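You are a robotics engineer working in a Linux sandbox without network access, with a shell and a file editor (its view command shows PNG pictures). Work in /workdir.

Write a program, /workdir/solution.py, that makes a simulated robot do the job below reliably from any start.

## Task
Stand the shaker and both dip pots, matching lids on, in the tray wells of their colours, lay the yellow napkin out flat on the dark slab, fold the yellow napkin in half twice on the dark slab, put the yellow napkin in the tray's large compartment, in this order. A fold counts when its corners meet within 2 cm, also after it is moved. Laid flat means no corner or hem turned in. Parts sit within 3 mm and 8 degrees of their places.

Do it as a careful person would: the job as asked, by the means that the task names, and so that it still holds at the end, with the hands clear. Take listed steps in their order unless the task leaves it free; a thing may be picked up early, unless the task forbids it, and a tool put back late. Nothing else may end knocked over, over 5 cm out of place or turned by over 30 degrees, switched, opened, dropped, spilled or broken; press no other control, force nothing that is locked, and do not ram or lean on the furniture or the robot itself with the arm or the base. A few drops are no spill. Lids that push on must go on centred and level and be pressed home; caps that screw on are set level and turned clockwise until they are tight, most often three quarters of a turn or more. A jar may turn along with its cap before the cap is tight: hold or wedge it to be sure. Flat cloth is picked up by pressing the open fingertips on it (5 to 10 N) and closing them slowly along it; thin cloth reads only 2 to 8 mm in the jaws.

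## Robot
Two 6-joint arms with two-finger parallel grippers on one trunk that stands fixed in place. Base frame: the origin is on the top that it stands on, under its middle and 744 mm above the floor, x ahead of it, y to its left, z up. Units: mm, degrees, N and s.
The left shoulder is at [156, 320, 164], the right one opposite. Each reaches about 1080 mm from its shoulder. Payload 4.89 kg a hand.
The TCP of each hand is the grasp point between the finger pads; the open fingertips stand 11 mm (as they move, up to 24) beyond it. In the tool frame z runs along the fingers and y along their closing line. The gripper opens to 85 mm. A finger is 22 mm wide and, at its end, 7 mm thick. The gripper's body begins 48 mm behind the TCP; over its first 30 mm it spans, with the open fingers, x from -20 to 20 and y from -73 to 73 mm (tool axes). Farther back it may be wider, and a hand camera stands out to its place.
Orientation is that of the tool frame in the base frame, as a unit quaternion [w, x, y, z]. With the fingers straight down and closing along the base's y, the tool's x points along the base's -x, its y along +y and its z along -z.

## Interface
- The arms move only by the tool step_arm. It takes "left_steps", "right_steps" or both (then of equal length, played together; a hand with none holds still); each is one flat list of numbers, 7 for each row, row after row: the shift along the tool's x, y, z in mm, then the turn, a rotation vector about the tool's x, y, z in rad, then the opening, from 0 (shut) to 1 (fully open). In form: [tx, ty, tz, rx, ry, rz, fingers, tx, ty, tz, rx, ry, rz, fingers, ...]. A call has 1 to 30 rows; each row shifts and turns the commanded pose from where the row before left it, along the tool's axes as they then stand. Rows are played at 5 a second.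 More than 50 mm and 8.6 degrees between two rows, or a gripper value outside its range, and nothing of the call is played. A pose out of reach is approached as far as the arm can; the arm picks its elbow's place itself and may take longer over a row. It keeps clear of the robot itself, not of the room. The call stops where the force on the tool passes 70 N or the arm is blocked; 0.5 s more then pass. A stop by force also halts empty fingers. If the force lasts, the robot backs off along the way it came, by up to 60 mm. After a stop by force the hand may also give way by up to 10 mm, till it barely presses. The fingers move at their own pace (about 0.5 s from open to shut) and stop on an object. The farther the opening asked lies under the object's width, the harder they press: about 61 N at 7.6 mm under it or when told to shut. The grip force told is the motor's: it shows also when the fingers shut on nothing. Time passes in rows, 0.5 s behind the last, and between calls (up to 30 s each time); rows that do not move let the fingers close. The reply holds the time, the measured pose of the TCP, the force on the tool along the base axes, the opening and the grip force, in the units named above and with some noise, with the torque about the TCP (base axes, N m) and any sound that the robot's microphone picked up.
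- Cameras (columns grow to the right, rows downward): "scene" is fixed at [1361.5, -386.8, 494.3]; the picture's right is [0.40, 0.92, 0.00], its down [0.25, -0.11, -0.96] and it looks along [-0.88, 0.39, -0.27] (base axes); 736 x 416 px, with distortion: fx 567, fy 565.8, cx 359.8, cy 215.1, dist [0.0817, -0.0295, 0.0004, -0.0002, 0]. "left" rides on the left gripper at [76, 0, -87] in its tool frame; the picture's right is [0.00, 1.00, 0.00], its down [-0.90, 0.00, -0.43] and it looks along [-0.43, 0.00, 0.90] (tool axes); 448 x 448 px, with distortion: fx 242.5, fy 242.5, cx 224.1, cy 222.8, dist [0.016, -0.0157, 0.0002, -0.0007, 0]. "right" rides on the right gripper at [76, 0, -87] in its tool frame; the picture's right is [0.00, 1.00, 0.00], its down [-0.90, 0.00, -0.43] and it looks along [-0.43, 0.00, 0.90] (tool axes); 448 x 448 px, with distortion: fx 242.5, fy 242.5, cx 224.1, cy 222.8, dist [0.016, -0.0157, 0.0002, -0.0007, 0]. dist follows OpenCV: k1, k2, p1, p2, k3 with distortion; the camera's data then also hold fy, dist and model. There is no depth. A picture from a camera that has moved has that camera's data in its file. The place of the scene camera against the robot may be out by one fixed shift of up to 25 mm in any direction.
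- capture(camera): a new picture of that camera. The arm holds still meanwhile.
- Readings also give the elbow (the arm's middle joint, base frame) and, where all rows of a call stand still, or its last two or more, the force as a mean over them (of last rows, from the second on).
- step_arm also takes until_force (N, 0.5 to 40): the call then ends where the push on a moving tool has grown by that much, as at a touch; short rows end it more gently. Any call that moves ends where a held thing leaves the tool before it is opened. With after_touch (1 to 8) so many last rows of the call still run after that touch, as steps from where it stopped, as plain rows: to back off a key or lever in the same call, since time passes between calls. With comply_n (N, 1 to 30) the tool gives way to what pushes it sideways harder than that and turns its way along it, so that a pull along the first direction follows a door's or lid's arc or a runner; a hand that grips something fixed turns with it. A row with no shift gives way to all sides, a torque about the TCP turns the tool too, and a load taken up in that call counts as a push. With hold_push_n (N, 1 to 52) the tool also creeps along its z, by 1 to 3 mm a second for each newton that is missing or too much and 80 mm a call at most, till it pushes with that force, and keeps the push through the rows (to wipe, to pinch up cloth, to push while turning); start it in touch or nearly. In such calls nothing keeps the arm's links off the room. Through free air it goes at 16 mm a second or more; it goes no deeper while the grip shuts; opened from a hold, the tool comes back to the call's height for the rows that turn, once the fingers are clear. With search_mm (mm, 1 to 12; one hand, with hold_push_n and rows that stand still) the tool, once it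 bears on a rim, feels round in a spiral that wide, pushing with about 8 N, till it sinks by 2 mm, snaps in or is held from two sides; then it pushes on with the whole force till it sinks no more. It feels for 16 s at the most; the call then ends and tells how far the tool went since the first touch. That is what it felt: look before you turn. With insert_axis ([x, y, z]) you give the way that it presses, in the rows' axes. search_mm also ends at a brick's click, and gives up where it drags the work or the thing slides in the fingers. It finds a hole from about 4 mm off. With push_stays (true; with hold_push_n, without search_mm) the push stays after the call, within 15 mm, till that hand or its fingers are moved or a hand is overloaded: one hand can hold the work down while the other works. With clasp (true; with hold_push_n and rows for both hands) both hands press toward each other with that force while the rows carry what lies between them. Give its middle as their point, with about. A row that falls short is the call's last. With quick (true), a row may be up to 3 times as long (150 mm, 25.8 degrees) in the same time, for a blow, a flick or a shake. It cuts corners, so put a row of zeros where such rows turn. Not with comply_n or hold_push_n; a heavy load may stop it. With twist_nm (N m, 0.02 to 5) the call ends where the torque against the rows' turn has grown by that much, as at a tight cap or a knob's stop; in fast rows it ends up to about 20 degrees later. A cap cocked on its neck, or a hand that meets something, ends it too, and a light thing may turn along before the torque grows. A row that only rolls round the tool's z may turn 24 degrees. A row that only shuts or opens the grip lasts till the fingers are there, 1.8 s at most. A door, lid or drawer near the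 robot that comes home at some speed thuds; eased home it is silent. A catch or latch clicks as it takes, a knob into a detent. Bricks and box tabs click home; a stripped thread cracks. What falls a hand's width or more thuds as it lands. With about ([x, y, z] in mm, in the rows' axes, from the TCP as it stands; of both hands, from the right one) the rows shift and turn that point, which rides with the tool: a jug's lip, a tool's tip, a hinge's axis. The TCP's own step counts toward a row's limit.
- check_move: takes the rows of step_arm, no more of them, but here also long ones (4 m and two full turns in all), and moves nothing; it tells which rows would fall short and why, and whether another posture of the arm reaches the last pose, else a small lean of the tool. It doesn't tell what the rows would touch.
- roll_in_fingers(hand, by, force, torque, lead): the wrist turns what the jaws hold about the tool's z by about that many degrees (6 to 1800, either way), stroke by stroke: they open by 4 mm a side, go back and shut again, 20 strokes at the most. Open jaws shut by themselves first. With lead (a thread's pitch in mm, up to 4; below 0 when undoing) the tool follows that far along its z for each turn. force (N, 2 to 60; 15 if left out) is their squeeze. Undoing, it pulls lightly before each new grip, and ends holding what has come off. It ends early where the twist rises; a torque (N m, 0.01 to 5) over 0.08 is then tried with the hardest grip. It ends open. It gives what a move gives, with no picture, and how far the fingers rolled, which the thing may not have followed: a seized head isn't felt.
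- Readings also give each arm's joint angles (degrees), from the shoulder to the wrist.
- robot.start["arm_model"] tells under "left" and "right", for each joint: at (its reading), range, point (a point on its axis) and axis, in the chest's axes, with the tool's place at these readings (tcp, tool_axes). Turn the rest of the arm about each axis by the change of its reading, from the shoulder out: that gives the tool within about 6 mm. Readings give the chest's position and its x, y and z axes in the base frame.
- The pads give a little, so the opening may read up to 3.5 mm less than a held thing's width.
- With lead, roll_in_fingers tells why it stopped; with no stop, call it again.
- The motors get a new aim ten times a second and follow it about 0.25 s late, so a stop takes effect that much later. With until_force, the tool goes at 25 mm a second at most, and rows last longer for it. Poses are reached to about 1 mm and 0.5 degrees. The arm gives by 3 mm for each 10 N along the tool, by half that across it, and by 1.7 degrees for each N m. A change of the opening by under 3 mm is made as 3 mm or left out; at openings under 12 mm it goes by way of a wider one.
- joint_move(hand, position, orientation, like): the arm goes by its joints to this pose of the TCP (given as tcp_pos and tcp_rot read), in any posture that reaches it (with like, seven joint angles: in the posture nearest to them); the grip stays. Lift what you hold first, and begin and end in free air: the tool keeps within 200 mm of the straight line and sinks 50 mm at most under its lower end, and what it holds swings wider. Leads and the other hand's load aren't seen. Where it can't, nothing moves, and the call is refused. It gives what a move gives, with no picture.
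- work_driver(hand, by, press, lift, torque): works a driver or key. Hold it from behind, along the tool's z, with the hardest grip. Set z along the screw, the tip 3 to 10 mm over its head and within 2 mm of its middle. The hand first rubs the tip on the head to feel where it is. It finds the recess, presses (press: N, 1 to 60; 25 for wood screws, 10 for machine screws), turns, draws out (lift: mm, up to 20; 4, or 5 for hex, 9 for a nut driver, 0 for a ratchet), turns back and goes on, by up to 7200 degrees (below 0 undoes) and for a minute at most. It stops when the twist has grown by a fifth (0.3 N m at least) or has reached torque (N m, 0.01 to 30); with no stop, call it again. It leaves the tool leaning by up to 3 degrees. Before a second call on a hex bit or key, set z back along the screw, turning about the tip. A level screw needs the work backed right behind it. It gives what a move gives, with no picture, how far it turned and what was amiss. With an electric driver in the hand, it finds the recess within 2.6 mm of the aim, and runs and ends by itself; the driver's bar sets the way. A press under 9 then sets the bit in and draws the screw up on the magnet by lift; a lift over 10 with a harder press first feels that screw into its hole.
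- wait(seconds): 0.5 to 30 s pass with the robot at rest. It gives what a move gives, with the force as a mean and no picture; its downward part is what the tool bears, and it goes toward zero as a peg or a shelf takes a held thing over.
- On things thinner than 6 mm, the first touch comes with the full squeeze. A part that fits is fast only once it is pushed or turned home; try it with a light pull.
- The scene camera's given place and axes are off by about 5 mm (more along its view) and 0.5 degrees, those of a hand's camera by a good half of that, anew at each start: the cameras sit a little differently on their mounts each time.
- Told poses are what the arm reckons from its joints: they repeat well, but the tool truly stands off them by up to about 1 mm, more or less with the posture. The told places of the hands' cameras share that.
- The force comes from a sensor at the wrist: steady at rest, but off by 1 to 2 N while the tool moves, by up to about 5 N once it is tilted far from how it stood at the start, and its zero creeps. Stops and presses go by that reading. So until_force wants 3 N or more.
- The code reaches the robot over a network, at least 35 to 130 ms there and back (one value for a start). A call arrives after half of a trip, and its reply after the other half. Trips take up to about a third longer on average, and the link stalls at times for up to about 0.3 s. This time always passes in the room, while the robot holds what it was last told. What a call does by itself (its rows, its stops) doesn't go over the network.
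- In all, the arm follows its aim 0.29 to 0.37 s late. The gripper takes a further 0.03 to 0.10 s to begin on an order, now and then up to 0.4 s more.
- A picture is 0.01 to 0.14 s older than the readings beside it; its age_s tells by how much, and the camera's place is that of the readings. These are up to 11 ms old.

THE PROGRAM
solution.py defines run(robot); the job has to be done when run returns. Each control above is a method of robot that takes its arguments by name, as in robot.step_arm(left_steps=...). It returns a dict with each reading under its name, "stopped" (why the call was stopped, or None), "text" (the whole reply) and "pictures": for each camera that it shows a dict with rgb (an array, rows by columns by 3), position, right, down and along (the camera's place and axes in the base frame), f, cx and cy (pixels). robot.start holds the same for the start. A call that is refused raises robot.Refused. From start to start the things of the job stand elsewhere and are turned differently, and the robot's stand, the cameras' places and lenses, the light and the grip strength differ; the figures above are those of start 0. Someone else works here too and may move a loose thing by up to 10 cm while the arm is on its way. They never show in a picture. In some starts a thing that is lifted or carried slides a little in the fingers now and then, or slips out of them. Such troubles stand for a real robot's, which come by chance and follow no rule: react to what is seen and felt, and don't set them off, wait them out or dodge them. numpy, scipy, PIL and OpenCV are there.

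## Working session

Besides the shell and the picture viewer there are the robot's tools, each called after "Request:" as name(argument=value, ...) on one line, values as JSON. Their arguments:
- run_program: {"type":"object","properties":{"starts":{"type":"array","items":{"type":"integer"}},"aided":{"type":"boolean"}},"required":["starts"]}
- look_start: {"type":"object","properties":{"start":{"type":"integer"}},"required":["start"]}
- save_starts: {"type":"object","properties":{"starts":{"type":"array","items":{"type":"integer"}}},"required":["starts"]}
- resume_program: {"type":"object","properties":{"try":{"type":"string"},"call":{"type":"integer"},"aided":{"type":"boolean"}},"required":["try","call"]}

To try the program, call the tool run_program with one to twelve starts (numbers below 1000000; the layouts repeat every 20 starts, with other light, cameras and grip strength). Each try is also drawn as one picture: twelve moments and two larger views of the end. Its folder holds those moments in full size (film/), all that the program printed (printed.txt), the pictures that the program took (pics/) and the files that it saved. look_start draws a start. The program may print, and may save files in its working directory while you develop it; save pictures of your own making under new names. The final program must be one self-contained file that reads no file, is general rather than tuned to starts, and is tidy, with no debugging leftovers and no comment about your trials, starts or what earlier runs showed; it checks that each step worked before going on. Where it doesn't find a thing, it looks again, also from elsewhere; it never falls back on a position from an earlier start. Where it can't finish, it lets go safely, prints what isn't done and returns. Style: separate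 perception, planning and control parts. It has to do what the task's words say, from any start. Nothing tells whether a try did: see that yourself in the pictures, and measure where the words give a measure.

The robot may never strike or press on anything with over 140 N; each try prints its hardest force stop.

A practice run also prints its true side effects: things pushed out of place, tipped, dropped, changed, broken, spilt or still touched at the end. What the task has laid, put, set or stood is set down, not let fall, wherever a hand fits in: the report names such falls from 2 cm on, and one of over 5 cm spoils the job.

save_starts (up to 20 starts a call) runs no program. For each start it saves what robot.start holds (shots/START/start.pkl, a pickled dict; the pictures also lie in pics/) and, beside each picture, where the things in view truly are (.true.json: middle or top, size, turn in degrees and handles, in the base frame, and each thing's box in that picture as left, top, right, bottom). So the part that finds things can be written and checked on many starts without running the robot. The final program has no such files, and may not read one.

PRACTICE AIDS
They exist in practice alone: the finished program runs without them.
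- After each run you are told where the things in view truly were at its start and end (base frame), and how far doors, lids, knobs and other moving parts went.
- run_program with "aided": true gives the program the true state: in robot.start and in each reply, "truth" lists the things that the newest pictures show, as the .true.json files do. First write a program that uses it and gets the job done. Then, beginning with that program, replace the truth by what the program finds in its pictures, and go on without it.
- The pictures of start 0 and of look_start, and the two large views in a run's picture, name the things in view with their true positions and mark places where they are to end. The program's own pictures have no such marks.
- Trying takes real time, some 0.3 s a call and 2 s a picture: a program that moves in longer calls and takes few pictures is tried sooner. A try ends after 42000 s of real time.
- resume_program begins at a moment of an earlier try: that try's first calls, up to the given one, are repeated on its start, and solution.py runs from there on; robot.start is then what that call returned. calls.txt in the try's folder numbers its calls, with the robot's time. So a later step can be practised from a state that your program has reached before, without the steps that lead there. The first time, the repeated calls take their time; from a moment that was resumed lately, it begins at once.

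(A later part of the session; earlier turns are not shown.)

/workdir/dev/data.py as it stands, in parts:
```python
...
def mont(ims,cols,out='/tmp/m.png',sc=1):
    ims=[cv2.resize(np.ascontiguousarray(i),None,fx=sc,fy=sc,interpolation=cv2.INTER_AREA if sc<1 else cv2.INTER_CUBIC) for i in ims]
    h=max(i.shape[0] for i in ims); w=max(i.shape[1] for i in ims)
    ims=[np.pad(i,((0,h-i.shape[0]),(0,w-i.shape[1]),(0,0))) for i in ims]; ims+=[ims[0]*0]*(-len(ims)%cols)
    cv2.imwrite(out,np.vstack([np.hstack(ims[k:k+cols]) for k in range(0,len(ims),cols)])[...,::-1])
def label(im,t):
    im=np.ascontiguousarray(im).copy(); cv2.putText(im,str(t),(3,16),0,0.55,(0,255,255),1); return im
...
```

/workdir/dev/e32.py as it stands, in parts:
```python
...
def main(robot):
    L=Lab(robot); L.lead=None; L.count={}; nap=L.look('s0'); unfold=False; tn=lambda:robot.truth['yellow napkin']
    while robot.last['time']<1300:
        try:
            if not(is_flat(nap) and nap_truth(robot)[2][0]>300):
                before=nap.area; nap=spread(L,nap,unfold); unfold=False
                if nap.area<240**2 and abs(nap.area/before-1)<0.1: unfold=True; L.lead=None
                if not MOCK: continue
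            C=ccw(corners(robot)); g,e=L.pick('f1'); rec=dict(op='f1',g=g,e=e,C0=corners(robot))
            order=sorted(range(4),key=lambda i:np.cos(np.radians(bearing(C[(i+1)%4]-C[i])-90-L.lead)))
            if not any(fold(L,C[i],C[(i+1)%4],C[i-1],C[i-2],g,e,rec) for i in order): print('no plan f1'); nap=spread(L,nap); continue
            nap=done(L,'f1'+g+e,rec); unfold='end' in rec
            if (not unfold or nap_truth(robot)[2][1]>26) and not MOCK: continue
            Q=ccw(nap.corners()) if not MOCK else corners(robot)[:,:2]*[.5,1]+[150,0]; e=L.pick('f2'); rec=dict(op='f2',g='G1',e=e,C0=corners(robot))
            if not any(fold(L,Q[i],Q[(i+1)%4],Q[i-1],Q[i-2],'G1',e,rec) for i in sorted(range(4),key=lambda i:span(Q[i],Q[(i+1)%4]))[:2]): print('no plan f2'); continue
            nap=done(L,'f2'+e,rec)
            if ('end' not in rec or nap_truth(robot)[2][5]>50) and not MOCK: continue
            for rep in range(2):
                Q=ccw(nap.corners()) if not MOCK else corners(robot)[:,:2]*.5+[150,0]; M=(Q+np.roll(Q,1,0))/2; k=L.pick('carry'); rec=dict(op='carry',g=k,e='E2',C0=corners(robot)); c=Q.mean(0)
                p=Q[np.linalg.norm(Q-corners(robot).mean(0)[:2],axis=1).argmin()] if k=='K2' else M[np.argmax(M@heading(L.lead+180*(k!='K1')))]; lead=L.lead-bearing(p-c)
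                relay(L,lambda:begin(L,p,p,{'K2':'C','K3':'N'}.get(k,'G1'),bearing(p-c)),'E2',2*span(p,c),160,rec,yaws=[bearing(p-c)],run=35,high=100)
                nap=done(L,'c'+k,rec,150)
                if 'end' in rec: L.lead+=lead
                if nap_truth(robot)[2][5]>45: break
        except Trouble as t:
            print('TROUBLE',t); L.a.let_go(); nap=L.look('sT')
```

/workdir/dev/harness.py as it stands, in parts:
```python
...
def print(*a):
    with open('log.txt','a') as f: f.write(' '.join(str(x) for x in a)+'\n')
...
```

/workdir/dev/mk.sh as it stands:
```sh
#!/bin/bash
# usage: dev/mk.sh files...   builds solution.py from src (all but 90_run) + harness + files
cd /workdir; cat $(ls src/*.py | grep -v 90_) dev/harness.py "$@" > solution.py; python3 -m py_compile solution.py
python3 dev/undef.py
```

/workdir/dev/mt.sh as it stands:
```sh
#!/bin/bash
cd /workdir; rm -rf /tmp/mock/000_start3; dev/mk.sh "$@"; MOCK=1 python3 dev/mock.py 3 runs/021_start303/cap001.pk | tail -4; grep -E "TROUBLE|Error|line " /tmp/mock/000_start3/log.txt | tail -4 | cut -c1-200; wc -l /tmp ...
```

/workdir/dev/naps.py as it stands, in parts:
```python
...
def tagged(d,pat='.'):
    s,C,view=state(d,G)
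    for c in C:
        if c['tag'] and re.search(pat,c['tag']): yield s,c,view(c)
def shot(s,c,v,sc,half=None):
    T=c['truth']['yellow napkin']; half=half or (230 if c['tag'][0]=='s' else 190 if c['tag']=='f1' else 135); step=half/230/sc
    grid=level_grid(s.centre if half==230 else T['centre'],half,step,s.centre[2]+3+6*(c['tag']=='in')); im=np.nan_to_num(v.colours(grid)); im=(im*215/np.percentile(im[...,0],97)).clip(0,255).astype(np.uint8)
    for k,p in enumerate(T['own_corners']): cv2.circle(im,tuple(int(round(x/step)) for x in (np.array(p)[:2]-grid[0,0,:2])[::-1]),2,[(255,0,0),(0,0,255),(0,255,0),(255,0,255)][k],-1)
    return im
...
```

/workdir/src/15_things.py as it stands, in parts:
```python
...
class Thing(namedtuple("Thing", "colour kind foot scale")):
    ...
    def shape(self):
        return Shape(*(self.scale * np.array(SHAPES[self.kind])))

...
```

```bash
cd /workdir && sed -i 's/-90-L.lead)))/-90-(L.lead or 0))))/' dev/e32.py && timeout 500 dev/mt.sh dev/x.py dev/y.py dev/e32.py; cut -c1-150 /tmp/mock/000_start3/rec.jsonl | head -12; grep -v "^  #" /tmp/mock/000_start3/log.txt | head -12 | cut -c1-160
```

```text
ROOM -1 right 53.3 [224. 220.  55.] [64. 53. 53. 69. 89. 71.]
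mock done 3 1461
32 /tmp/mock/000_start3/rec.jsonl
{"op": "flat", "g": "G1", "e": "E2", "full": false, "open0": 0.44, "W": [1.8, 1.8], "sides": [1, -1], "tilts": [15, 30], "taut": 19.98843245400269, "e
{"op": "f1", "g": "G1", "e": "R2", "C0": [[460.0, -106.0, -4.0], [460.0, 214.0, -4.0], [140.0, 214.0, -4.0], [140.0, -106.0, -4.0]], "W": [1.8, 1.8], 
{"op": "f2", "g": "G1", "e": "R3", "C0": [[460.0, -106.0, -4.0], [460.0, 214.0, -4.0], [140.0, 214.0, -4.0], [140.0, -106.0, -4.0]], "W": [1.8, 1.8], 
{"op": "carry", "g": "K3", "e": "E2", "C0": [[460.0, -106.0, -4.0], [460.0, 214.0, -4.0], [140.0, 214.0, -4.0], [140.0, -106.0, -4.0]], "W": [1.8], "s
{"op": "flat", "g": "G0", "e": "E3", "full": false, "open0": 0.44, "W": [1.8, 1.8], "sides": [1, -1], "tilts": [0, 0], "taut": 19.988795356594625, "en
{"op": "f1", "g": "G1", "e": "R3", "C0": [[460.0, -106.0, -4.0], [460.0, 214.0, -4.0], [140.0, 214.0, -4.0], [140.0, -106.0, -4.0]], "W": [1.8, 1.8], 
{"op": "f2", "g": "G1", "e": "R4", "C0": [[460.0, -106.0, -4.0], [460.0, 214.0, -4.0], [140.0, 214.0, -4.0], [140.0, -106.0, -4.0]], "W": [1.8, 1.8], 
{"op": "carry", "g": "K0", "e": "E2", "C0": [[460.0, -106.0, -4.0], [460.0, 214.0, -4.0], [140.0, 214.0, -4.0], [140.0, -106.0, -4.0]], "W": [1.8], "s
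{"op": "flat", "g": "G0", "e": "E4", "full": false, "open0": 0.44, "W": [1.8, 1.8], "sides": [1, -1], "tilts": [0, 0], "taut": 20.03133446165773, "end
{"op": "f1", "g": "G5", "e": "R2", "C0": [[460.0, -106.0, -4.0], [460.0, 214.0, -4.0], [140.0, 214.0, -4.0], [140.0, -106.0, -4.0]], "W": [1.8, 1.8], 
{"op": "f2", "g": "G1", "e": "R0", "C0": [[460.0, -106.0, -4.0], [460.0, 214.0, -4.0], [140.0, 214.0, -4.0], [140.0, -106.0, -4.0]], "W": [1.8, 1.8], 
{"op": "carry", "g": "K1", "e": "E2", "C0": [[460.0, -106.0, -4.0], [460.0, 214.0, -4.0], [140.0, 214.0, -4.0], [140.0, -106.0, -4.0]], "W": [1.8], "s
tag 1 s0
> s0 open 0.44 top 26 D [80] vis [321, 277, 337, 179] [27, 178, 4, 0] 210
tag 2 sG1E2
> sG1E2 open 0.44 top 26 D [80] vis [324, 277, 327, 179] [29, 169, 4, 0] 210
tag 3 f1G1R2
> f1G1R2 open 0.44 top 26 D [80] vis [321, 277, 336, 179] [28, 178, 4, 0] 210
tag 4 f2R3
> f2R3 open 0.44 top 26 D [80] vis [321, 277, 337, 179] [27, 178, 4, 0] 210
tag 6 cK3
> cK3 open 0.44 top 26 D [80] vis [325, 277, 318, 178] [31, 162, 4, 0] 209
tag 7 sG0E3
> sG0E3 open 0.44 top 26 D [80] vis [326, 279, 319, 179] [31, 163, 4, 0] 210
```

Request:
run_program(starts=[405,409,414,418,419,425,429,434,438,439], aided=true)

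```text
start 405: the program ran to its end; ended at 1302 s after 643 calls; force stops 5, the hardest at 143 N; side effects: none; picture: runs/024_start405/film.png
truly, at the start (base frame, mm): bamboo tasting tray middle [463.0, 421.0, 4.0], turned 165.0 degrees; salsa pot middle [7.0, -131.0, 16.0], turned -96.0 degrees; salsa pot lid middle [220.0, -428.0, 8.0], turned 159.0 degrees; guacamole pot middle [333.0, -334.0, 16.0], turned -44.0 degrees; guacamole pot lid middle [149.0, -209.0, 8.0], turned 102.0 degrees; pepper shaker middle [407.0, -251.0, 25.0], turned 47.0 degrees; yellow napkin middle [297.0, 37.0, -1.0], its own corners [[315.0, 137.0, -5.0], [452.0, 169.0, -6.0], [372.0, 81.0, -4.0], [227.0, -129.0, -5.0]], 43% lying open; dark slab top [318.0, 7.0, -6.0], turned -100.0 degrees; tray's large compartment top [475.0, 466.0, 0.0], turned 165.0 degrees
truly, at the end (base frame, mm): bamboo tasting tray middle [463.0, 421.0, 4.0], turned 165.0 degrees; salsa pot middle [7.0, -131.0, 16.0], turned -96.0 degrees; salsa pot lid middle [220.0, -428.0, 8.0], turned 159.0 degrees; guacamole pot middle [333.0, -334.0, 16.0], turned -44.0 degrees; guacamole pot lid middle [149.0, -209.0, 8.0], turned 102.0 degrees; pepper shaker middle [407.0, -251.0, 25.0], turned 47.0 degrees; yellow napkin middle [377.0, -10.0, -4.0], its own corners [[496.0, -177.0, -6.0], [493.0, 92.0, 4.0], [245.0, 166.0, -2.0], [221.0, -134.0, -6.0]], 89% lying open; dark slab top [318.0, 7.0, -6.0], turned -100.0 degrees; tray's large compartment top [475.0, 466.0, 0.0], turned 165.0 degrees

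start 409: the program ran to its end; ended at 1332 s after 645 calls; force stops 0; side effects: none; picture: runs/024_start409/film.png
truly, at the start (base frame, mm): bamboo tasting tray middle [323.0, 432.0, 1.0], turned -102.0 degrees; salsa pot middle [409.0, -265.0, 12.0], turned -143.0 degrees; salsa pot lid middle [322.0, -407.0, 4.0], turned 134.0 degrees; guacamole pot middle [431.0, -389.0, 12.0], turned 157.0 degrees; guacamole pot lid middle [156.0, -314.0, 4.0], turned 41.0 degrees; pepper shaker middle [313.0, -288.0, 21.0], turned 127.0 degrees; yellow napkin middle [323.0, 13.0, -4.0], its own corners [[328.0, 116.0, -9.0], [461.0, 163.0, -9.0], [391.0, 68.0, -7.0], [277.0, -161.0, -8.0]], 43% lying open; dark slab top [313.0, 25.0, -10.0], turned -96.0 degrees; tray's large compartment top [278.0, 441.0, -3.0], turned -102.0 degrees
truly, at the end (base frame, mm): bamboo tasting tray middle [323.0, 432.0, 1.0], turned -102.0 degrees; salsa pot middle [409.0, -265.0, 12.0], turned -143.0 degrees; salsa pot lid middle [322.0, -407.0, 4.0], turned 134.0 degrees; guacamole pot middle [431.0, -389.0, 12.0], turned 157.0 degrees; guacamole pot lid middle [156.0, -314.0, 4.0], turned 41.0 degrees; pepper shaker middle [313.0, -288.0, 21.0], turned 127.0 degrees; yellow napkin middle [362.0, 25.0, -7.0], its own corners [[540.0, 163.0, -9.0], [258.0, 173.0, -9.0], [189.0, -96.0, -9.0], [502.0, -126.0, -9.0]], 90% lying open; dark slab top [313.0, 25.0, -10.0], turned -96.0 degrees; tray's large compartment top [278.0, 441.0, -3.0], turned -102.0 degrees

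start 414: the program ran to its end; ended at 1317 s after 647 calls; force stops 0; side effects: none; picture: runs/024_start414/film.png
truly, at the start (base frame, mm): bamboo tasting tray middle [341.0, 461.0, 9.0], turned -35.0 degrees; salsa pot middle [297.0, -421.0, 19.0], turned -149.0 degrees; salsa pot lid middle [479.0, -225.0, 12.0], turned 147.0 degrees; guacamole pot middle [411.0, -441.0, 19.0], turned 160.0 degrees; guacamole pot lid middle [418.0, -335.0, 12.0], turned -110.0 degrees; pepper shaker middle [95.0, -279.0, 27.0], turned -41.0 degrees; yellow napkin middle [295.0, 32.0, 5.0], its own corners [[286.0, 133.0, 1.0], [412.0, 199.0, 0.0], [356.0, 94.0, 2.0], [270.0, -146.0, 1.0]], 44% lying open; dark slab top [331.0, 31.0, -1.0], turned -96.0 degrees; tray's large compartment top [316.0, 428.0, 5.0], turned -35.0 degrees
truly, at the end (base frame, mm): bamboo tasting tray middle [341.0, 461.0, 9.0], turned -35.0 degrees; salsa pot middle [297.0, -421.0, 19.0], turned -149.0 degrees; salsa pot lid middle [479.0, -225.0, 12.0], turned 147.0 degrees; guacamole pot middle [411.0, -441.0, 19.0], turned 160.0 degrees; guacamole pot lid middle [418.0, -335.0, 12.0], turned -110.0 degrees; pepper shaker middle [95.0, -279.0, 27.0], turned -41.0 degrees; yellow napkin middle [425.0, -57.0, 1.0], its own corners [[285.0, -198.0, 14.0], [562.0, -211.0, -24.0], [576.0, 90.0, -12.0], [298.0, 74.0, 0.0]], 88% lying open; dark slab top [331.0, 31.0, -1.0], turned -96.0 degrees; tray's large compartment top [316.0, 428.0, 5.0], turned -35.0 degrees

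start 418: the program ran to its end; ended at 1311 s after 631 calls; force stops 0; side effects: none; picture: runs/024_start418/film.png
truly, at the start (base frame, mm): bamboo tasting tray middle [356.0, 391.0, 1.0], turned 94.0 degrees; salsa pot middle [229.0, -448.0, 11.0], turned 121.0 degrees; salsa pot lid middle [183.0, -323.0, 4.0], turned 97.0 degrees; guacamole pot middle [460.0, -287.0, 11.0], turned 51.0 degrees; guacamole pot lid middle [235.0, -241.0, 4.0], turned 2.0 degrees; pepper shaker middle [342.0, -363.0, 20.0], turned -177.0 degrees; yellow napkin middle [294.0, 39.0, -4.0], its own corners [[299.0, 141.0, -8.0], [431.0, 189.0, -9.0], [362.0, 92.0, -7.0], [245.0, -135.0, -8.0]], 43% lying open; dark slab top [318.0, 12.0, -9.0], turned -93.0 degrees; tray's large compartment top [400.0, 395.0, -3.0], turned 94.0 degrees
truly, at the end (base frame, mm): bamboo tasting tray middle [356.0, 391.0, 1.0], turned 94.0 degrees; salsa pot middle [229.0, -448.0, 11.0], turned 121.0 degrees; salsa pot lid middle [183.0, -323.0, 4.0], turned 97.0 degrees; guacamole pot middle [460.0, -287.0, 11.0], turned 51.0 degrees; guacamole pot lid middle [235.0, -241.0, 4.0], turned 2.0 degrees; pepper shaker middle [342.0, -363.0, 20.0], turned -177.0 degrees; yellow napkin middle [337.0, 22.0, -6.0], its own corners [[183.0, 178.0, 0.0], [489.0, 164.0, -9.0], [491.0, -133.0, -4.0], [190.0, -125.0, -9.0]], 92% lying open; dark slab top [318.0, 12.0, -9.0], turned -93.0 degrees; tray's large compartment top [400.0, 395.0, -3.0], turned 94.0 degrees

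start 419: the program ran to its end; ended at 1330 s after 618 calls; force stops 0; side effects: none; picture: runs/024_start419/film.png
truly, at the start (base frame, mm): bamboo tasting tray middle [315.0, 385.0, 0.0], turned 7.0 degrees; salsa pot middle [20.0, -229.0, 10.0], turned -87.0 degrees; salsa pot lid middle [188.0, -298.0, 3.0], turned -177.0 degrees; guacamole pot middle [429.0, -447.0, 10.0], turned -31.0 degrees; guacamole pot lid middle [265.0, -375.0, 3.0], turned 15.0 degrees; pepper shaker middle [335.0, -255.0, 19.0], turned 108.0 degrees; yellow napkin middle [292.0, 9.0, -4.0], its own corners [[291.0, 112.0, -8.0], [421.0, 166.0, -9.0], [357.0, 67.0, -7.0], [250.0, -173.0, -8.0]], 43% lying open; dark slab top [306.0, -3.0, -10.0], turned -96.0 degrees; tray's large compartment top [321.0, 343.0, -4.0], turned 7.0 degrees
truly, at the end (base frame, mm): bamboo tasting tray middle [315.0, 385.0, 0.0], turned 7.0 degrees; salsa pot middle [20.0, -229.0, 10.0], turned -87.0 degrees; salsa pot lid middle [188.0, -298.0, 3.0], turned -177.0 degrees; guacamole pot middle [429.0, -447.0, 10.0], turned -31.0 degrees; guacamole pot lid middle [265.0, -375.0, 3.0], turned 15.0 degrees; pepper shaker middle [335.0, -255.0, 19.0], turned 108.0 degrees; yellow napkin middle [311.0, 19.0, -8.0], its own corners [[473.0, 158.0, 2.0], [182.0, 162.0, -9.0], [145.0, -123.0, -9.0], [423.0, -116.0, -8.0]], 93% lying open; dark slab top [306.0, -3.0, -10.0], turned -96.0 degrees; tray's large compartment top [321.0, 343.0, -4.0], turned 7.0 degrees

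start 425: the program ran to its end; ended at 1304 s after 641 calls; force stops 1, the hardest at 70 N; side effects: none; picture: runs/024_start425/film.png
truly, at the start (base frame, mm): bamboo tasting tray middle [463.0, 421.0, 4.0], turned 165.0 degrees; salsa pot middle [7.0, -131.0, 16.0], turned -96.0 degrees; salsa pot lid middle [219.0, -428.0, 8.0], turned 159.0 degrees; guacamole pot middle [333.0, -335.0, 16.0], turned -44.0 degrees; guacamole pot lid middle [149.0, -209.0, 8.0], turned 102.0 degrees; pepper shaker middle [407.0, -252.0, 25.0], turned 47.0 degrees; yellow napkin middle [297.0, 36.0, -1.0], its own corners [[315.0, 137.0, -5.0], [452.0, 169.0, -6.0], [372.0, 81.0, -4.0], [227.0, -129.0, -5.0]], 43% lying open; dark slab top [318.0, 6.0, -6.0], turned -100.0 degrees; tray's large compartment top [475.0, 466.0, 0.0], turned 165.0 degrees
truly, at the end (base frame, mm): bamboo tasting tray middle [504.0, 444.0, 4.0], turned 172.0 degrees; salsa pot middle [7.0, -131.0, 16.0], turned -96.0 degrees; salsa pot lid middle [219.0, -428.0, 8.0], turned 159.0 degrees; guacamole pot middle [333.0, -335.0, 16.0], turned -44.0 degrees; guacamole pot lid middle [149.0, -209.0, 8.0], turned 102.0 degrees; pepper shaker middle [407.0, -252.0, 25.0], turned 47.0 degrees; yellow napkin middle [332.0, 46.0, -2.0], its own corners [[498.0, 88.0, -6.0], [460.0, -107.0, -4.0], [163.0, -83.0, 2.0], [217.0, 200.0, -6.0]], 77% lying open; dark slab top [318.0, 6.0, -6.0], turned -100.0 degrees; tray's large compartment top [511.0, 489.0, 0.0], turned 172.0 degrees

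start 429: the program ran to its end; ended at 1339 s after 631 calls; force stops 0; side effects: none; picture: runs/024_start429/film.png
truly, at the start (base frame, mm): bamboo tasting tray middle [323.0, 432.0, 1.0], turned -102.0 degrees; salsa pot middle [409.0, -265.0, 12.0], turned -143.0 degrees; salsa pot lid middle [322.0, -407.0, 4.0], turned 134.0 degrees; guacamole pot middle [431.0, -389.0, 12.0], turned 157.0 degrees; guacamole pot lid middle [156.0, -314.0, 4.0], turned 41.0 degrees; pepper shaker middle [313.0, -288.0, 21.0], turned 127.0 degrees; yellow napkin middle [323.0, 13.0, -4.0], its own corners [[328.0, 116.0, -9.0], [461.0, 163.0, -9.0], [391.0, 68.0, -7.0], [277.0, -161.0, -8.0]], 43% lying open; dark slab top [313.0, 25.0, -10.0], turned -96.0 degrees; tray's large compartment top [278.0, 441.0, -3.0], turned -102.0 degrees
truly, at the end (base frame, mm): bamboo tasting tray middle [323.0, 432.0, 1.0], turned -102.0 degrees; salsa pot middle [409.0, -265.0, 12.0], turned -143.0 degrees; salsa pot lid middle [322.0, -407.0, 4.0], turned 134.0 degrees; guacamole pot middle [431.0, -389.0, 12.0], turned 157.0 degrees; guacamole pot lid middle [156.0, -314.0, 4.0], turned 41.0 degrees; pepper shaker middle [313.0, -288.0, 21.0], turned 127.0 degrees; yellow napkin middle [342.0, 39.0, -8.0], its own corners [[464.0, -142.0, -9.0], [509.0, 144.0, -5.0], [214.0, 217.0, -1.0], [202.0, -67.0, -9.0]], 93% lying open; dark slab top [313.0, 25.0, -10.0], turned -96.0 degrees; tray's large compartment top [278.0, 441.0, -3.0], turned -102.0 degrees

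start 434: the program ran to its end; ended at 1343 s after 651 calls; force stops 0; side effects: none; picture: runs/024_start434/film.png
truly, at the start (base frame, mm): bamboo tasting tray middle [340.0, 462.0, 9.0], turned -35.0 degrees; salsa pot middle [297.0, -421.0, 19.0], turned -149.0 degrees; salsa pot lid middle [479.0, -225.0, 12.0], turned 147.0 degrees; guacamole pot middle [411.0, -441.0, 19.0], turned 160.0 degrees; guacamole pot lid middle [418.0, -335.0, 12.0], turned -110.0 degrees; pepper shaker middle [95.0, -279.0, 27.0], turned -41.0 degrees; yellow napkin middle [295.0, 32.0, 5.0], its own corners [[286.0, 133.0, 1.0], [412.0, 200.0, 0.0], [356.0, 94.0, 2.0], [270.0, -146.0, 1.0]], 44% lying open; dark slab top [331.0, 31.0, -1.0], turned -96.0 degrees; tray's large compartment top [316.0, 428.0, 5.0], turned -35.0 degrees
truly, at the end (base frame, mm): bamboo tasting tray middle [340.0, 462.0, 9.0], turned -35.0 degrees; salsa pot middle [297.0, -421.0, 19.0], turned -149.0 degrees; salsa pot lid middle [481.0, -235.0, 12.0], turned 146.0 degrees; guacamole pot middle [411.0, -441.0, 19.0], turned 160.0 degrees; guacamole pot lid middle [418.0, -335.0, 12.0], turned -110.0 degrees; pepper shaker middle [95.0, -279.0, 27.0], turned -41.0 degrees; yellow napkin middle [450.0, 232.0, 25.0], its own corners [[443.0, 193.0, 0.0], [459.0, 268.0, 2.0], [348.0, 179.0, 7.0], [448.0, 192.0, 18.0]], 23% lying open; dark slab top [331.0, 31.0, -1.0], turned -96.0 degrees; tray's large compartment top [316.0, 428.0, 5.0], turned -35.0 degrees

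start 438: the program ran to its end; ended at 1307 s after 636 calls; force stops 0; side effects: none; picture: runs/024_start438/film.png
truly, at the start (base frame, mm): bamboo tasting tray middle [356.0, 391.0, 1.0], turned 94.0 degrees; salsa pot middle [229.0, -448.0, 11.0], turned 121.0 degrees; salsa pot lid middle [183.0, -323.0, 4.0], turned 97.0 degrees; guacamole pot middle [460.0, -287.0, 11.0], turned 51.0 degrees; guacamole pot lid middle [235.0, -241.0, 4.0], turned 2.0 degrees; pepper shaker middle [342.0, -363.0, 20.0], turned -177.0 degrees; yellow napkin middle [294.0, 39.0, -4.0], its own corners [[299.0, 141.0, -8.0], [431.0, 189.0, -9.0], [362.0, 92.0, -7.0], [245.0, -135.0, -8.0]], 43% lying open; dark slab top [318.0, 12.0, -9.0], turned -93.0 degrees; tray's large compartment top [400.0, 395.0, -3.0], turned 94.0 degrees
truly, at the end (base frame, mm): bamboo tasting tray middle [356.0, 391.0, 1.0], turned 94.0 degrees; salsa pot middle [229.0, -448.0, 11.0], turned 121.0 degrees; salsa pot lid middle [183.0, -323.0, 4.0], turned 97.0 degrees; guacamole pot middle [460.0, -287.0, 11.0], turned 51.0 degrees; guacamole pot lid middle [235.0, -241.0, 4.0], turned 2.0 degrees; pepper shaker middle [342.0, -363.0, 20.0], turned -177.0 degrees; yellow napkin middle [339.0, 13.0, -7.0], its own corners [[468.0, -116.0, -9.0], [477.0, 159.0, -5.0], [190.0, 142.0, -9.0], [199.0, -130.0, -9.0]], 82% lying open; dark slab top [318.0, 12.0, -9.0], turned -93.0 degrees; tray's large compartment top [400.0, 395.0, -3.0], turned 94.0 degrees

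start 439: the program ran to its end; ended at 1336 s after 635 calls; force stops 1, the hardest at 76 N; side effects: none; picture: runs/024_start439/film.png
truly, at the start (base frame, mm): bamboo tasting tray middle [315.0, 385.0, 0.0], turned 7.0 degrees; salsa pot middle [20.0, -229.0, 10.0], turned -87.0 degrees; salsa pot lid middle [188.0, -298.0, 3.0], turned -177.0 degrees; guacamole pot middle [429.0, -447.0, 10.0], turned -31.0 degrees; guacamole pot lid middle [265.0, -375.0, 3.0], turned 15.0 degrees; pepper shaker middle [335.0, -255.0, 19.0], turned 108.0 degrees; yellow napkin middle [292.0, 9.0, -4.0], its own corners [[291.0, 112.0, -8.0], [421.0, 166.0, -9.0], [357.0, 67.0, -7.0], [250.0, -173.0, -8.0]], 43% lying open; dark slab top [306.0, -3.0, -10.0], turned -96.0 degrees; tray's large compartment top [321.0, 343.0, -4.0], turned 7.0 degrees
truly, at the end (base frame, mm): bamboo tasting tray middle [315.0, 385.0, 0.0], turned 7.0 degrees; salsa pot middle [20.0, -229.0, 10.0], turned -87.0 degrees; salsa pot lid middle [188.0, -298.0, 3.0], turned -177.0 degrees; guacamole pot middle [429.0, -447.0, 10.0], turned -31.0 degrees; guacamole pot lid middle [265.0, -375.0, 3.0], turned 15.0 degrees; pepper shaker middle [335.0, -255.0, 19.0], turned 108.0 degrees; yellow napkin middle [291.0, -44.0, -4.0], its own corners [[424.0, -130.0, 0.0], [418.0, 38.0, -9.0], [197.0, 92.0, -8.0], [213.0, -124.0, 1.0]], 62% lying open; dark slab top [306.0, -3.0, -10.0], turned -96.0 degrees; tray's large compartment top [321.0, 343.0, -4.0], turned 7.0 degrees
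```

```bash
cd /workdir && cat > dev/ana.py <<'E'
import json,glob,sys,numpy as np
def load(run):
    R=[]
    for f in sorted(glob.glob(f'/workdir/runs/{run}_*/rec.jsonl')):
        for l in open(f): r=json.loads(l); r['s']=f.split('start')[1].split('/')[0]; r['dir']=f.rsplit('/',1)[0]; R.append(r)
    return R
def dists(C): C=np.array(C); return sorted(int(round(np.linalg.norm(C[i]-C[j]))) for i in range(4) for j in range(i))
if __name__=='__main__':
    R=load(sys.argv[1]); s=None
    for r in R:
        if r['s']!=s: s=r['s']; print('\n'+s,end=': ')
        print(r['tag']+('F' if r.get('full') else '')+('' if 'end' in r else '!')+('~' if min(r.get('W2',[1]))<.5 else '')+':%d'%(100*r['open'])+'*'*r['flat'],end=' ')
E
python3 dev/ana.py 024; echo; grep -B3 TROUBLE runs/024_start405/log.txt | cut -c1-230 | head -24
```

```text
405: sG1E4:68 sG5E5F!:67 sG1E2:69 sG1E3:81 sG5E4F:93 sG1E5:91 sG1E2!:91 sG1E3:92 sG1E4:91 sG1E5:90 sG1E3:79 sG1E4:93 sG1E5F:86 sG1E3:90 sG1E4:94 sG1E5:90 sG1E2:94 sG1E3:94 sG1E4:94 sG1E5:92 sG1E3:94 sG1E4:95 sG1E5:82 sG1E2:92 sG1E3:93 sG1E4:89 
409: sG1E4:68 sG1E5F:96 sG1E4F:96 sG5E5F:98 sG1E2:97 sG5E3F:95 sG1E4:96 sG1E5:95 sG1E2:95 sG1E3:95 sG1E4:96 sG1E5:93 sG1E3:97 sG1E4F:97 sG1E5:92 sG1E2:91 sG1E3:89 sG5E4F:84 sG1E5:87 sG1E2:92 sG1E3:90 sG1E4:94 sG1E5:93 sG1E2:79 sG1E3:73 sG1E4:91 sG1E5:86 sG1E2:90 
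414: sG1E3:67 sG1E4:66 sG1E5:89 sG1E3:93 sG5E4F:92 sG1E5:93 sG1E2:22 stip!:17 sG1E3!:33 sG1E4!:32 sG0E5:82 sG1E2:91 sG1E3:93 sG1E4:92 sG1E5:93 sG1E2:94 sG5E3F:93 sG1E4:93 sG1E5:91 sG1E2:92 sG1E3:92 sG1E4:91 sG1E5:91 sG1E2:88 sG1E3!:89 sG1E4:92 sG1E5:91 sG1E2:88 
418: sG1E5:68 sG5E2F:95 sG1E3F:92 sG1E4:96* f1G1R2:49 sG0E5F:96* f1G1R3:49 f2R0:27 sG0E2!:26 sG0E3:39 sG1E4:50 sG1E5:50 sG0E2:47 sG0E3:39 sG1E4:40 sG0E5:56 sG1E3:84 sG1E4:87 sG1E5:84 sG1E2:88 sG1E3:88 sG1E4:89 sG1E5:88 sG1E2:90 sG5E3F:91 sG5E4F:89 sG1E5:90 sG1E2:92 
419: sG1E2:66 sG1E3:68 sG1E4:92 sG1E5:94* f1G1R4:49 sG0E2F:44 sG0E3F:57 sG5E4F:60 sG1E5:93 sG5E2F:91 sG1E3:93 sG1E4:92 sG1E5:91 sG1E2:91 sG1E3F:93 sG1E4:93 sG5E5F:91 sG1E2:91 sG1E3:92 sG1E4:93 sG5E5F:91 sG1E2:90 sG1E3:92 sG1E4F:92 sG5E5F:92 sG1E2:91 sG1E3:93 
425: sG1E2:66 sG1E3:94* f1G1R2:48 f2R3:26 cK1:28 sG0E4:43 sG1E5:46 sG0E2:59 sG1E3:91 sG1E4:92 sG1E5:92 sG1E3:93 sG1E4:94* f1G5R2:49 sG0E5F:56 sG5E2F:51 sG1E3:90 sG1E4:90 sG1E5:91 sG5E2F:24 sG1E3!:28 sG1E4:46 sG1E5:81 sG1E2:78 sG1E3:80 sG1E4:77 
429: sG1E3:67 sG5E4F:98 sG5E5F:96 sG1E2F:96 sG1E3:97 sG5E4F:96 sG1E5:96 sG5E2F:95 sG1E3F:96 sG1E4:93 sG5E5F:94 sG1E2:93 sG1E3:93 sG5E4F:92 sG1E5!:92 sG1E2:86 sG1E3:94 sG1E4F:94 sG1E5:93 sG5E2F:94 sG5E3F:96 sG1E4:96 sG1E5:96 sG1E3F:93 sG5E4F:94 sG1E5:95 sG5E2F:94 sG1E3:93 
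434: sG1E3:67 sG1E4:96* f1G1R2:49 f2R4:28 sG0E5!:27 sG0E2:34 sG1E3:48 sG1E4:52 sG1E5:32 sG1E3:54 sG1E4:81 sG1E5:90 sG5E2F:95 sG5E3F:96 sG1E4F:96 sG5E5F:95 sG1E2:94 sG5E3F:95 sG1E4F:94 sG5E5F:94 sG1E2:17 sG1E3!:25 sG1E4:38 sG1E5:45 sG1E3:91 sG1E4:93* f1G1R3:49 f2R0:26 cK3:24 cK0:23 
438: sG1E3:68 sG1E4F!:67 sG1E5:65 sG1E2:96 sG1E3:88 sG5E4F:87 sG5E5F:84 sG1E2:85 sG1E3:88 sG1E4:85 sG1E5:85 sG1E2:83 sG1E3:88 sG1E4:88 sG1E5:85 sG1E2:82 sG1E3:77 sG1E4:77 sG1E5!:78 sG1E2:81 sG1E3:81 sG1E4:83 sG1E5:72 sG1E2:78 sG1E3:81 sG1E4:82 sG1E5F:84 sG1E2:82 
439: sG1E4:69 sG1E5:74 sG1E2:74 sG1E3:74 sG1E4:74 sG1E5:72 sG5E2F:54 sG1E3:78 sG1E4:92 sG1E5F:89 sG1E2:95 sG1E3:88 sG5E4F:89 sG1E5:88 sG1E2:91 sG1E3:88 sG1E4:93 sG5E5F:87 sG1E2F:82 sG1E3:90 sG5E4F:90 sG5E5F:84 sG1E2:83 sG1E3:84 sG1E4F:82 sG5E5F:84 sG5E2F:62 sG1E3:62 
  #231 t459.4 step R [180.5, 154.0, 161.2] F[0.0, -2.0, 0.6] w30.4 g0  
  #232 t461.9 step L [389.4, 151.0, 162.8] F[1.4, -1.1, 1.0] w30.4 g0  
   check right hand would fall short: row 18, 19 (row 18: the arm would meet the other arm; short by 23.0 mm and 0.0 degrees; no clear posture reaches the last pose from here; it does with the tool turned by [
TROUBLE no clear way for the right arm
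--
  #322 t638.1 step L [197.9, 145.9, 21.4] F[-0.2, -0.6, 0.6] w1.6 g10 R [172.8, -70.8, 21.7] F[0.6, 0.1, 2.5] w2.0 g30 stopped in row 2 (right hand): the force on the tool passed its limit at 143 N (the readings are from after th 
  #323 t639.2 step L [197.9, 145.8, 21.1] F[0.0, -0.2, 1.9] w1.6 g10 R [173.0, -71.1, 20.0] F[2.5, 3.2, 3.5] w2.0 g30 stopped in row 1 (right hand): the force on the tool passed its limit at 120 N (the readings are from after th 
  #324 t639.9 step L [197.9, 145.8, 21.4] F[0.1, -0.7, 0.1] w1.6 g10 R [173.2, -70.6, 20.0] F[0.7, 0.0, 2.9] w2.0 g30 stopped in row 1 (right hand): the force on the tool passed its limit at 70 N (the readings are from after the 
TROUBLE a move with the napkin stopped in row 1 (right hand): the force on the tool passed its limit at 70 N (the readings are from after the stop); the commanded pose is now the measured one
--
  #496 t993.1 step R [157.6, -85.4, 163.9] F[0.7, -0.1, -1.2] w30.0 g0  
   check left hand would fall short: row 14, 15 (row 14: the arm would meet the other arm; short by 15.0 mm and 0.0 degrees; another posture of the arm reaches the last pose)
right hand would fall short: row 1
TROUBLE no clear way for the left arm
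```

```bash
cd /workdir && cat dev/naps.py && python3 dev/naps.py 024 0.5 's' '429' && python3 -c "
import cv2; print(cv2.imread('/tmp/m.png').shape)"
```

```text
"""python3 dev/naps.py RUN [scale] [tag regex] [starts]: rectified pictures of the tagged captures -> /tmp/m.png"""
from t_meas import *
def tagged(d,pat='.'):
    s,C,view=state(d,G)
    for c in C:
        if c['tag'] and re.search(pat,c['tag']): yield s,c,view(c)
def shot(s,c,v,sc,half=None):
    T=c['truth']['yellow napkin']; half=half or (230 if c['tag'][0]=='s' else 190 if c['tag']=='f1' else 135); step=half/230/sc
    grid=level_grid(s.centre if half==230 else T['centre'],half,step,s.centre[2]+3+6*(c['tag']=='in')); im=np.nan_to_num(v.colours(grid)); im=(im*215/np.percentile(im[...,0],97)).clip(0,255).astype(np.uint8)
    for k,p in enumerate(T['own_corners']): cv2.circle(im,tuple(int(round(x/step)) for x in (np.array(p)[:2]-grid[0,0,:2])[::-1]),2,[(255,0,0),(0,0,255),(0,255,0),(255,0,255)][k],-1)
    return im
if __name__=='__main__':
    a=sys.argv+[None]*4; sc=float(a[2] or .3); ims=[]
    for d in sorted(glob.glob('runs/%s_*'%a[1])):
        if a[4] and not re.search(a[4],d.split('start')[1]): continue
        ims+=[label(shot(s,c,v,sc),d.split('start')[1][-3:]+' '+c['tag']) for s,c,v in tagged(d,a[3] or '.')]
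    mont(ims,int(1700//ims[0].shape[1]))
(1155, 1617, 3)
```

View /tmp/m.png

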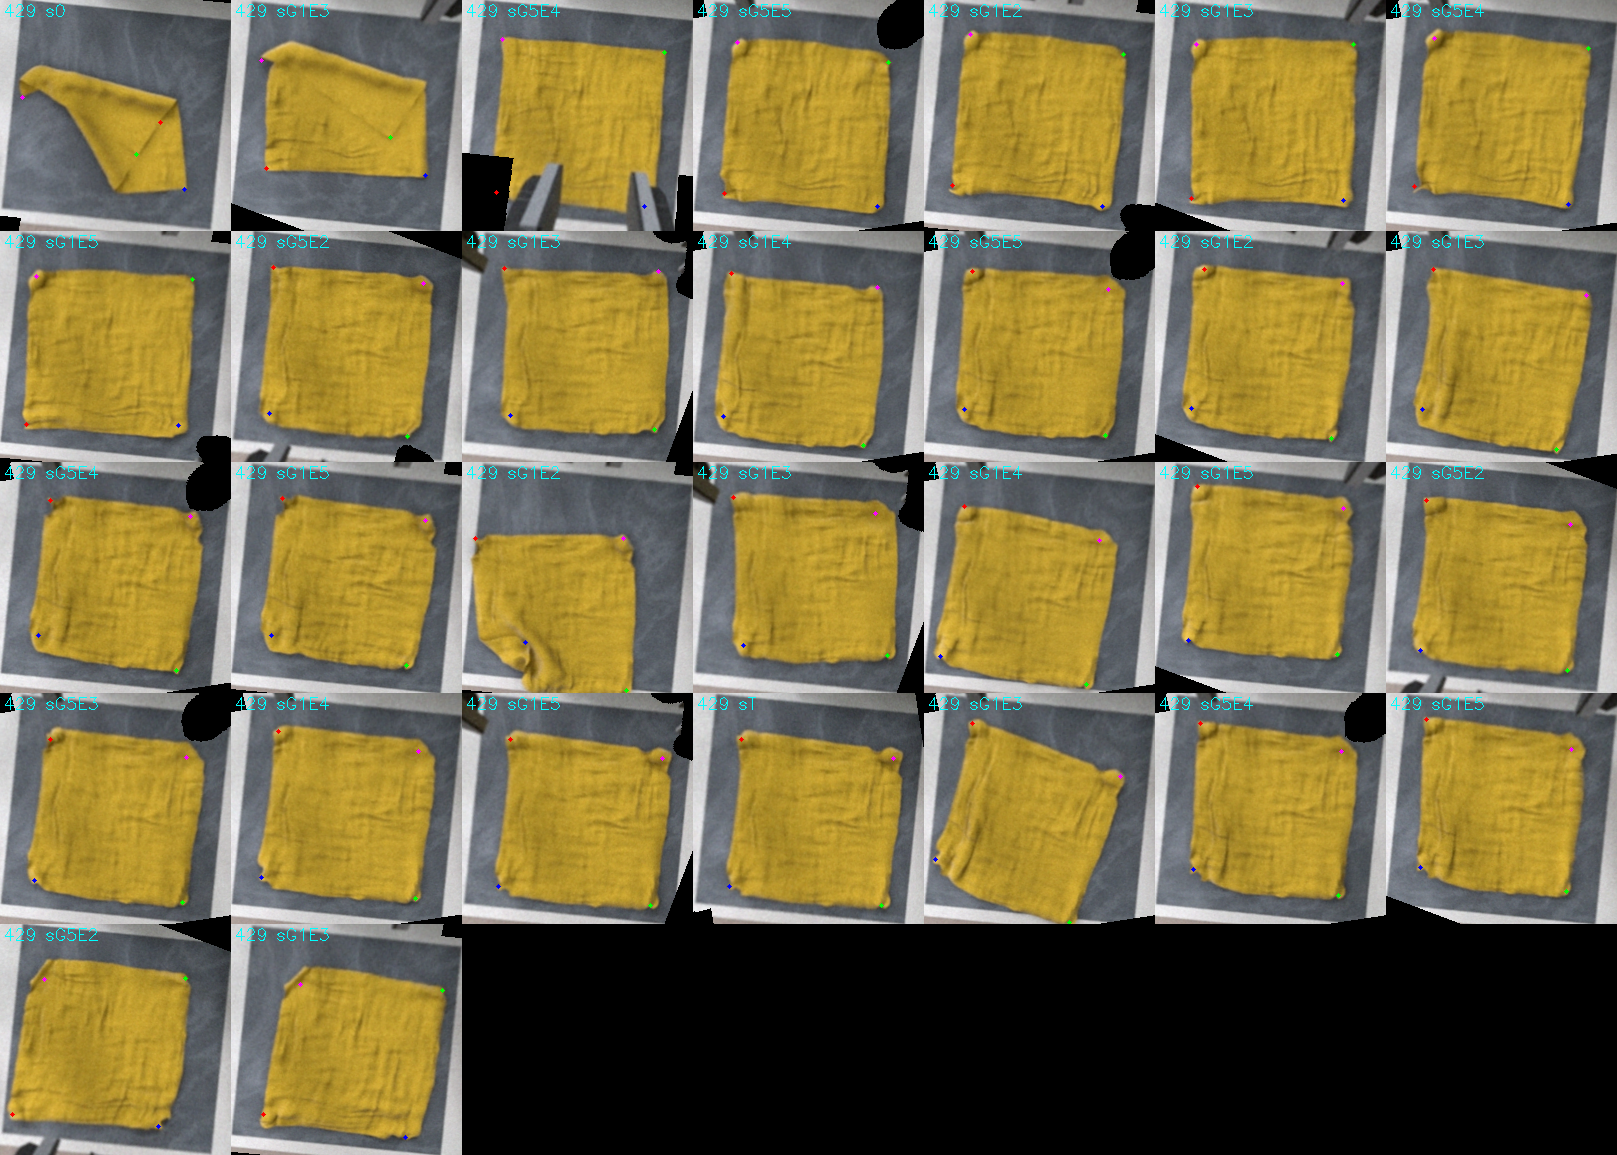

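```bash
cd /workdir && cat > dev/naps2.py <<'E'
"""python3 dev/naps2.py RUN scale tagregex a:b [startregex]"""
from naps import *
a=sys.argv+[None]; sc=float(a[2]); ims=[]; lo,hi=map(int,a[4].split(':'))
for d in sorted(glob.glob('runs/%s_*'%a[1])):
    if a[5] and not re.search(a[5],d.split('start')[1]): continue
    ims+=[label(shot(s,c,v,sc),d.split('start')[1][-3:]+' '+c['tag']+' %d'%(100*c['truth']['yellow napkin']['lies_open'])) for s,c,v in itertools.islice(tagged(d,a[3]),lo,hi)]
mont(ims,int(1700//ims[0].shape[1]))
E
sed -i '1a import itertools' dev/naps2.py; python3 dev/naps2.py 024 0.6 '.' 1:4
```

```text
(no output)
```

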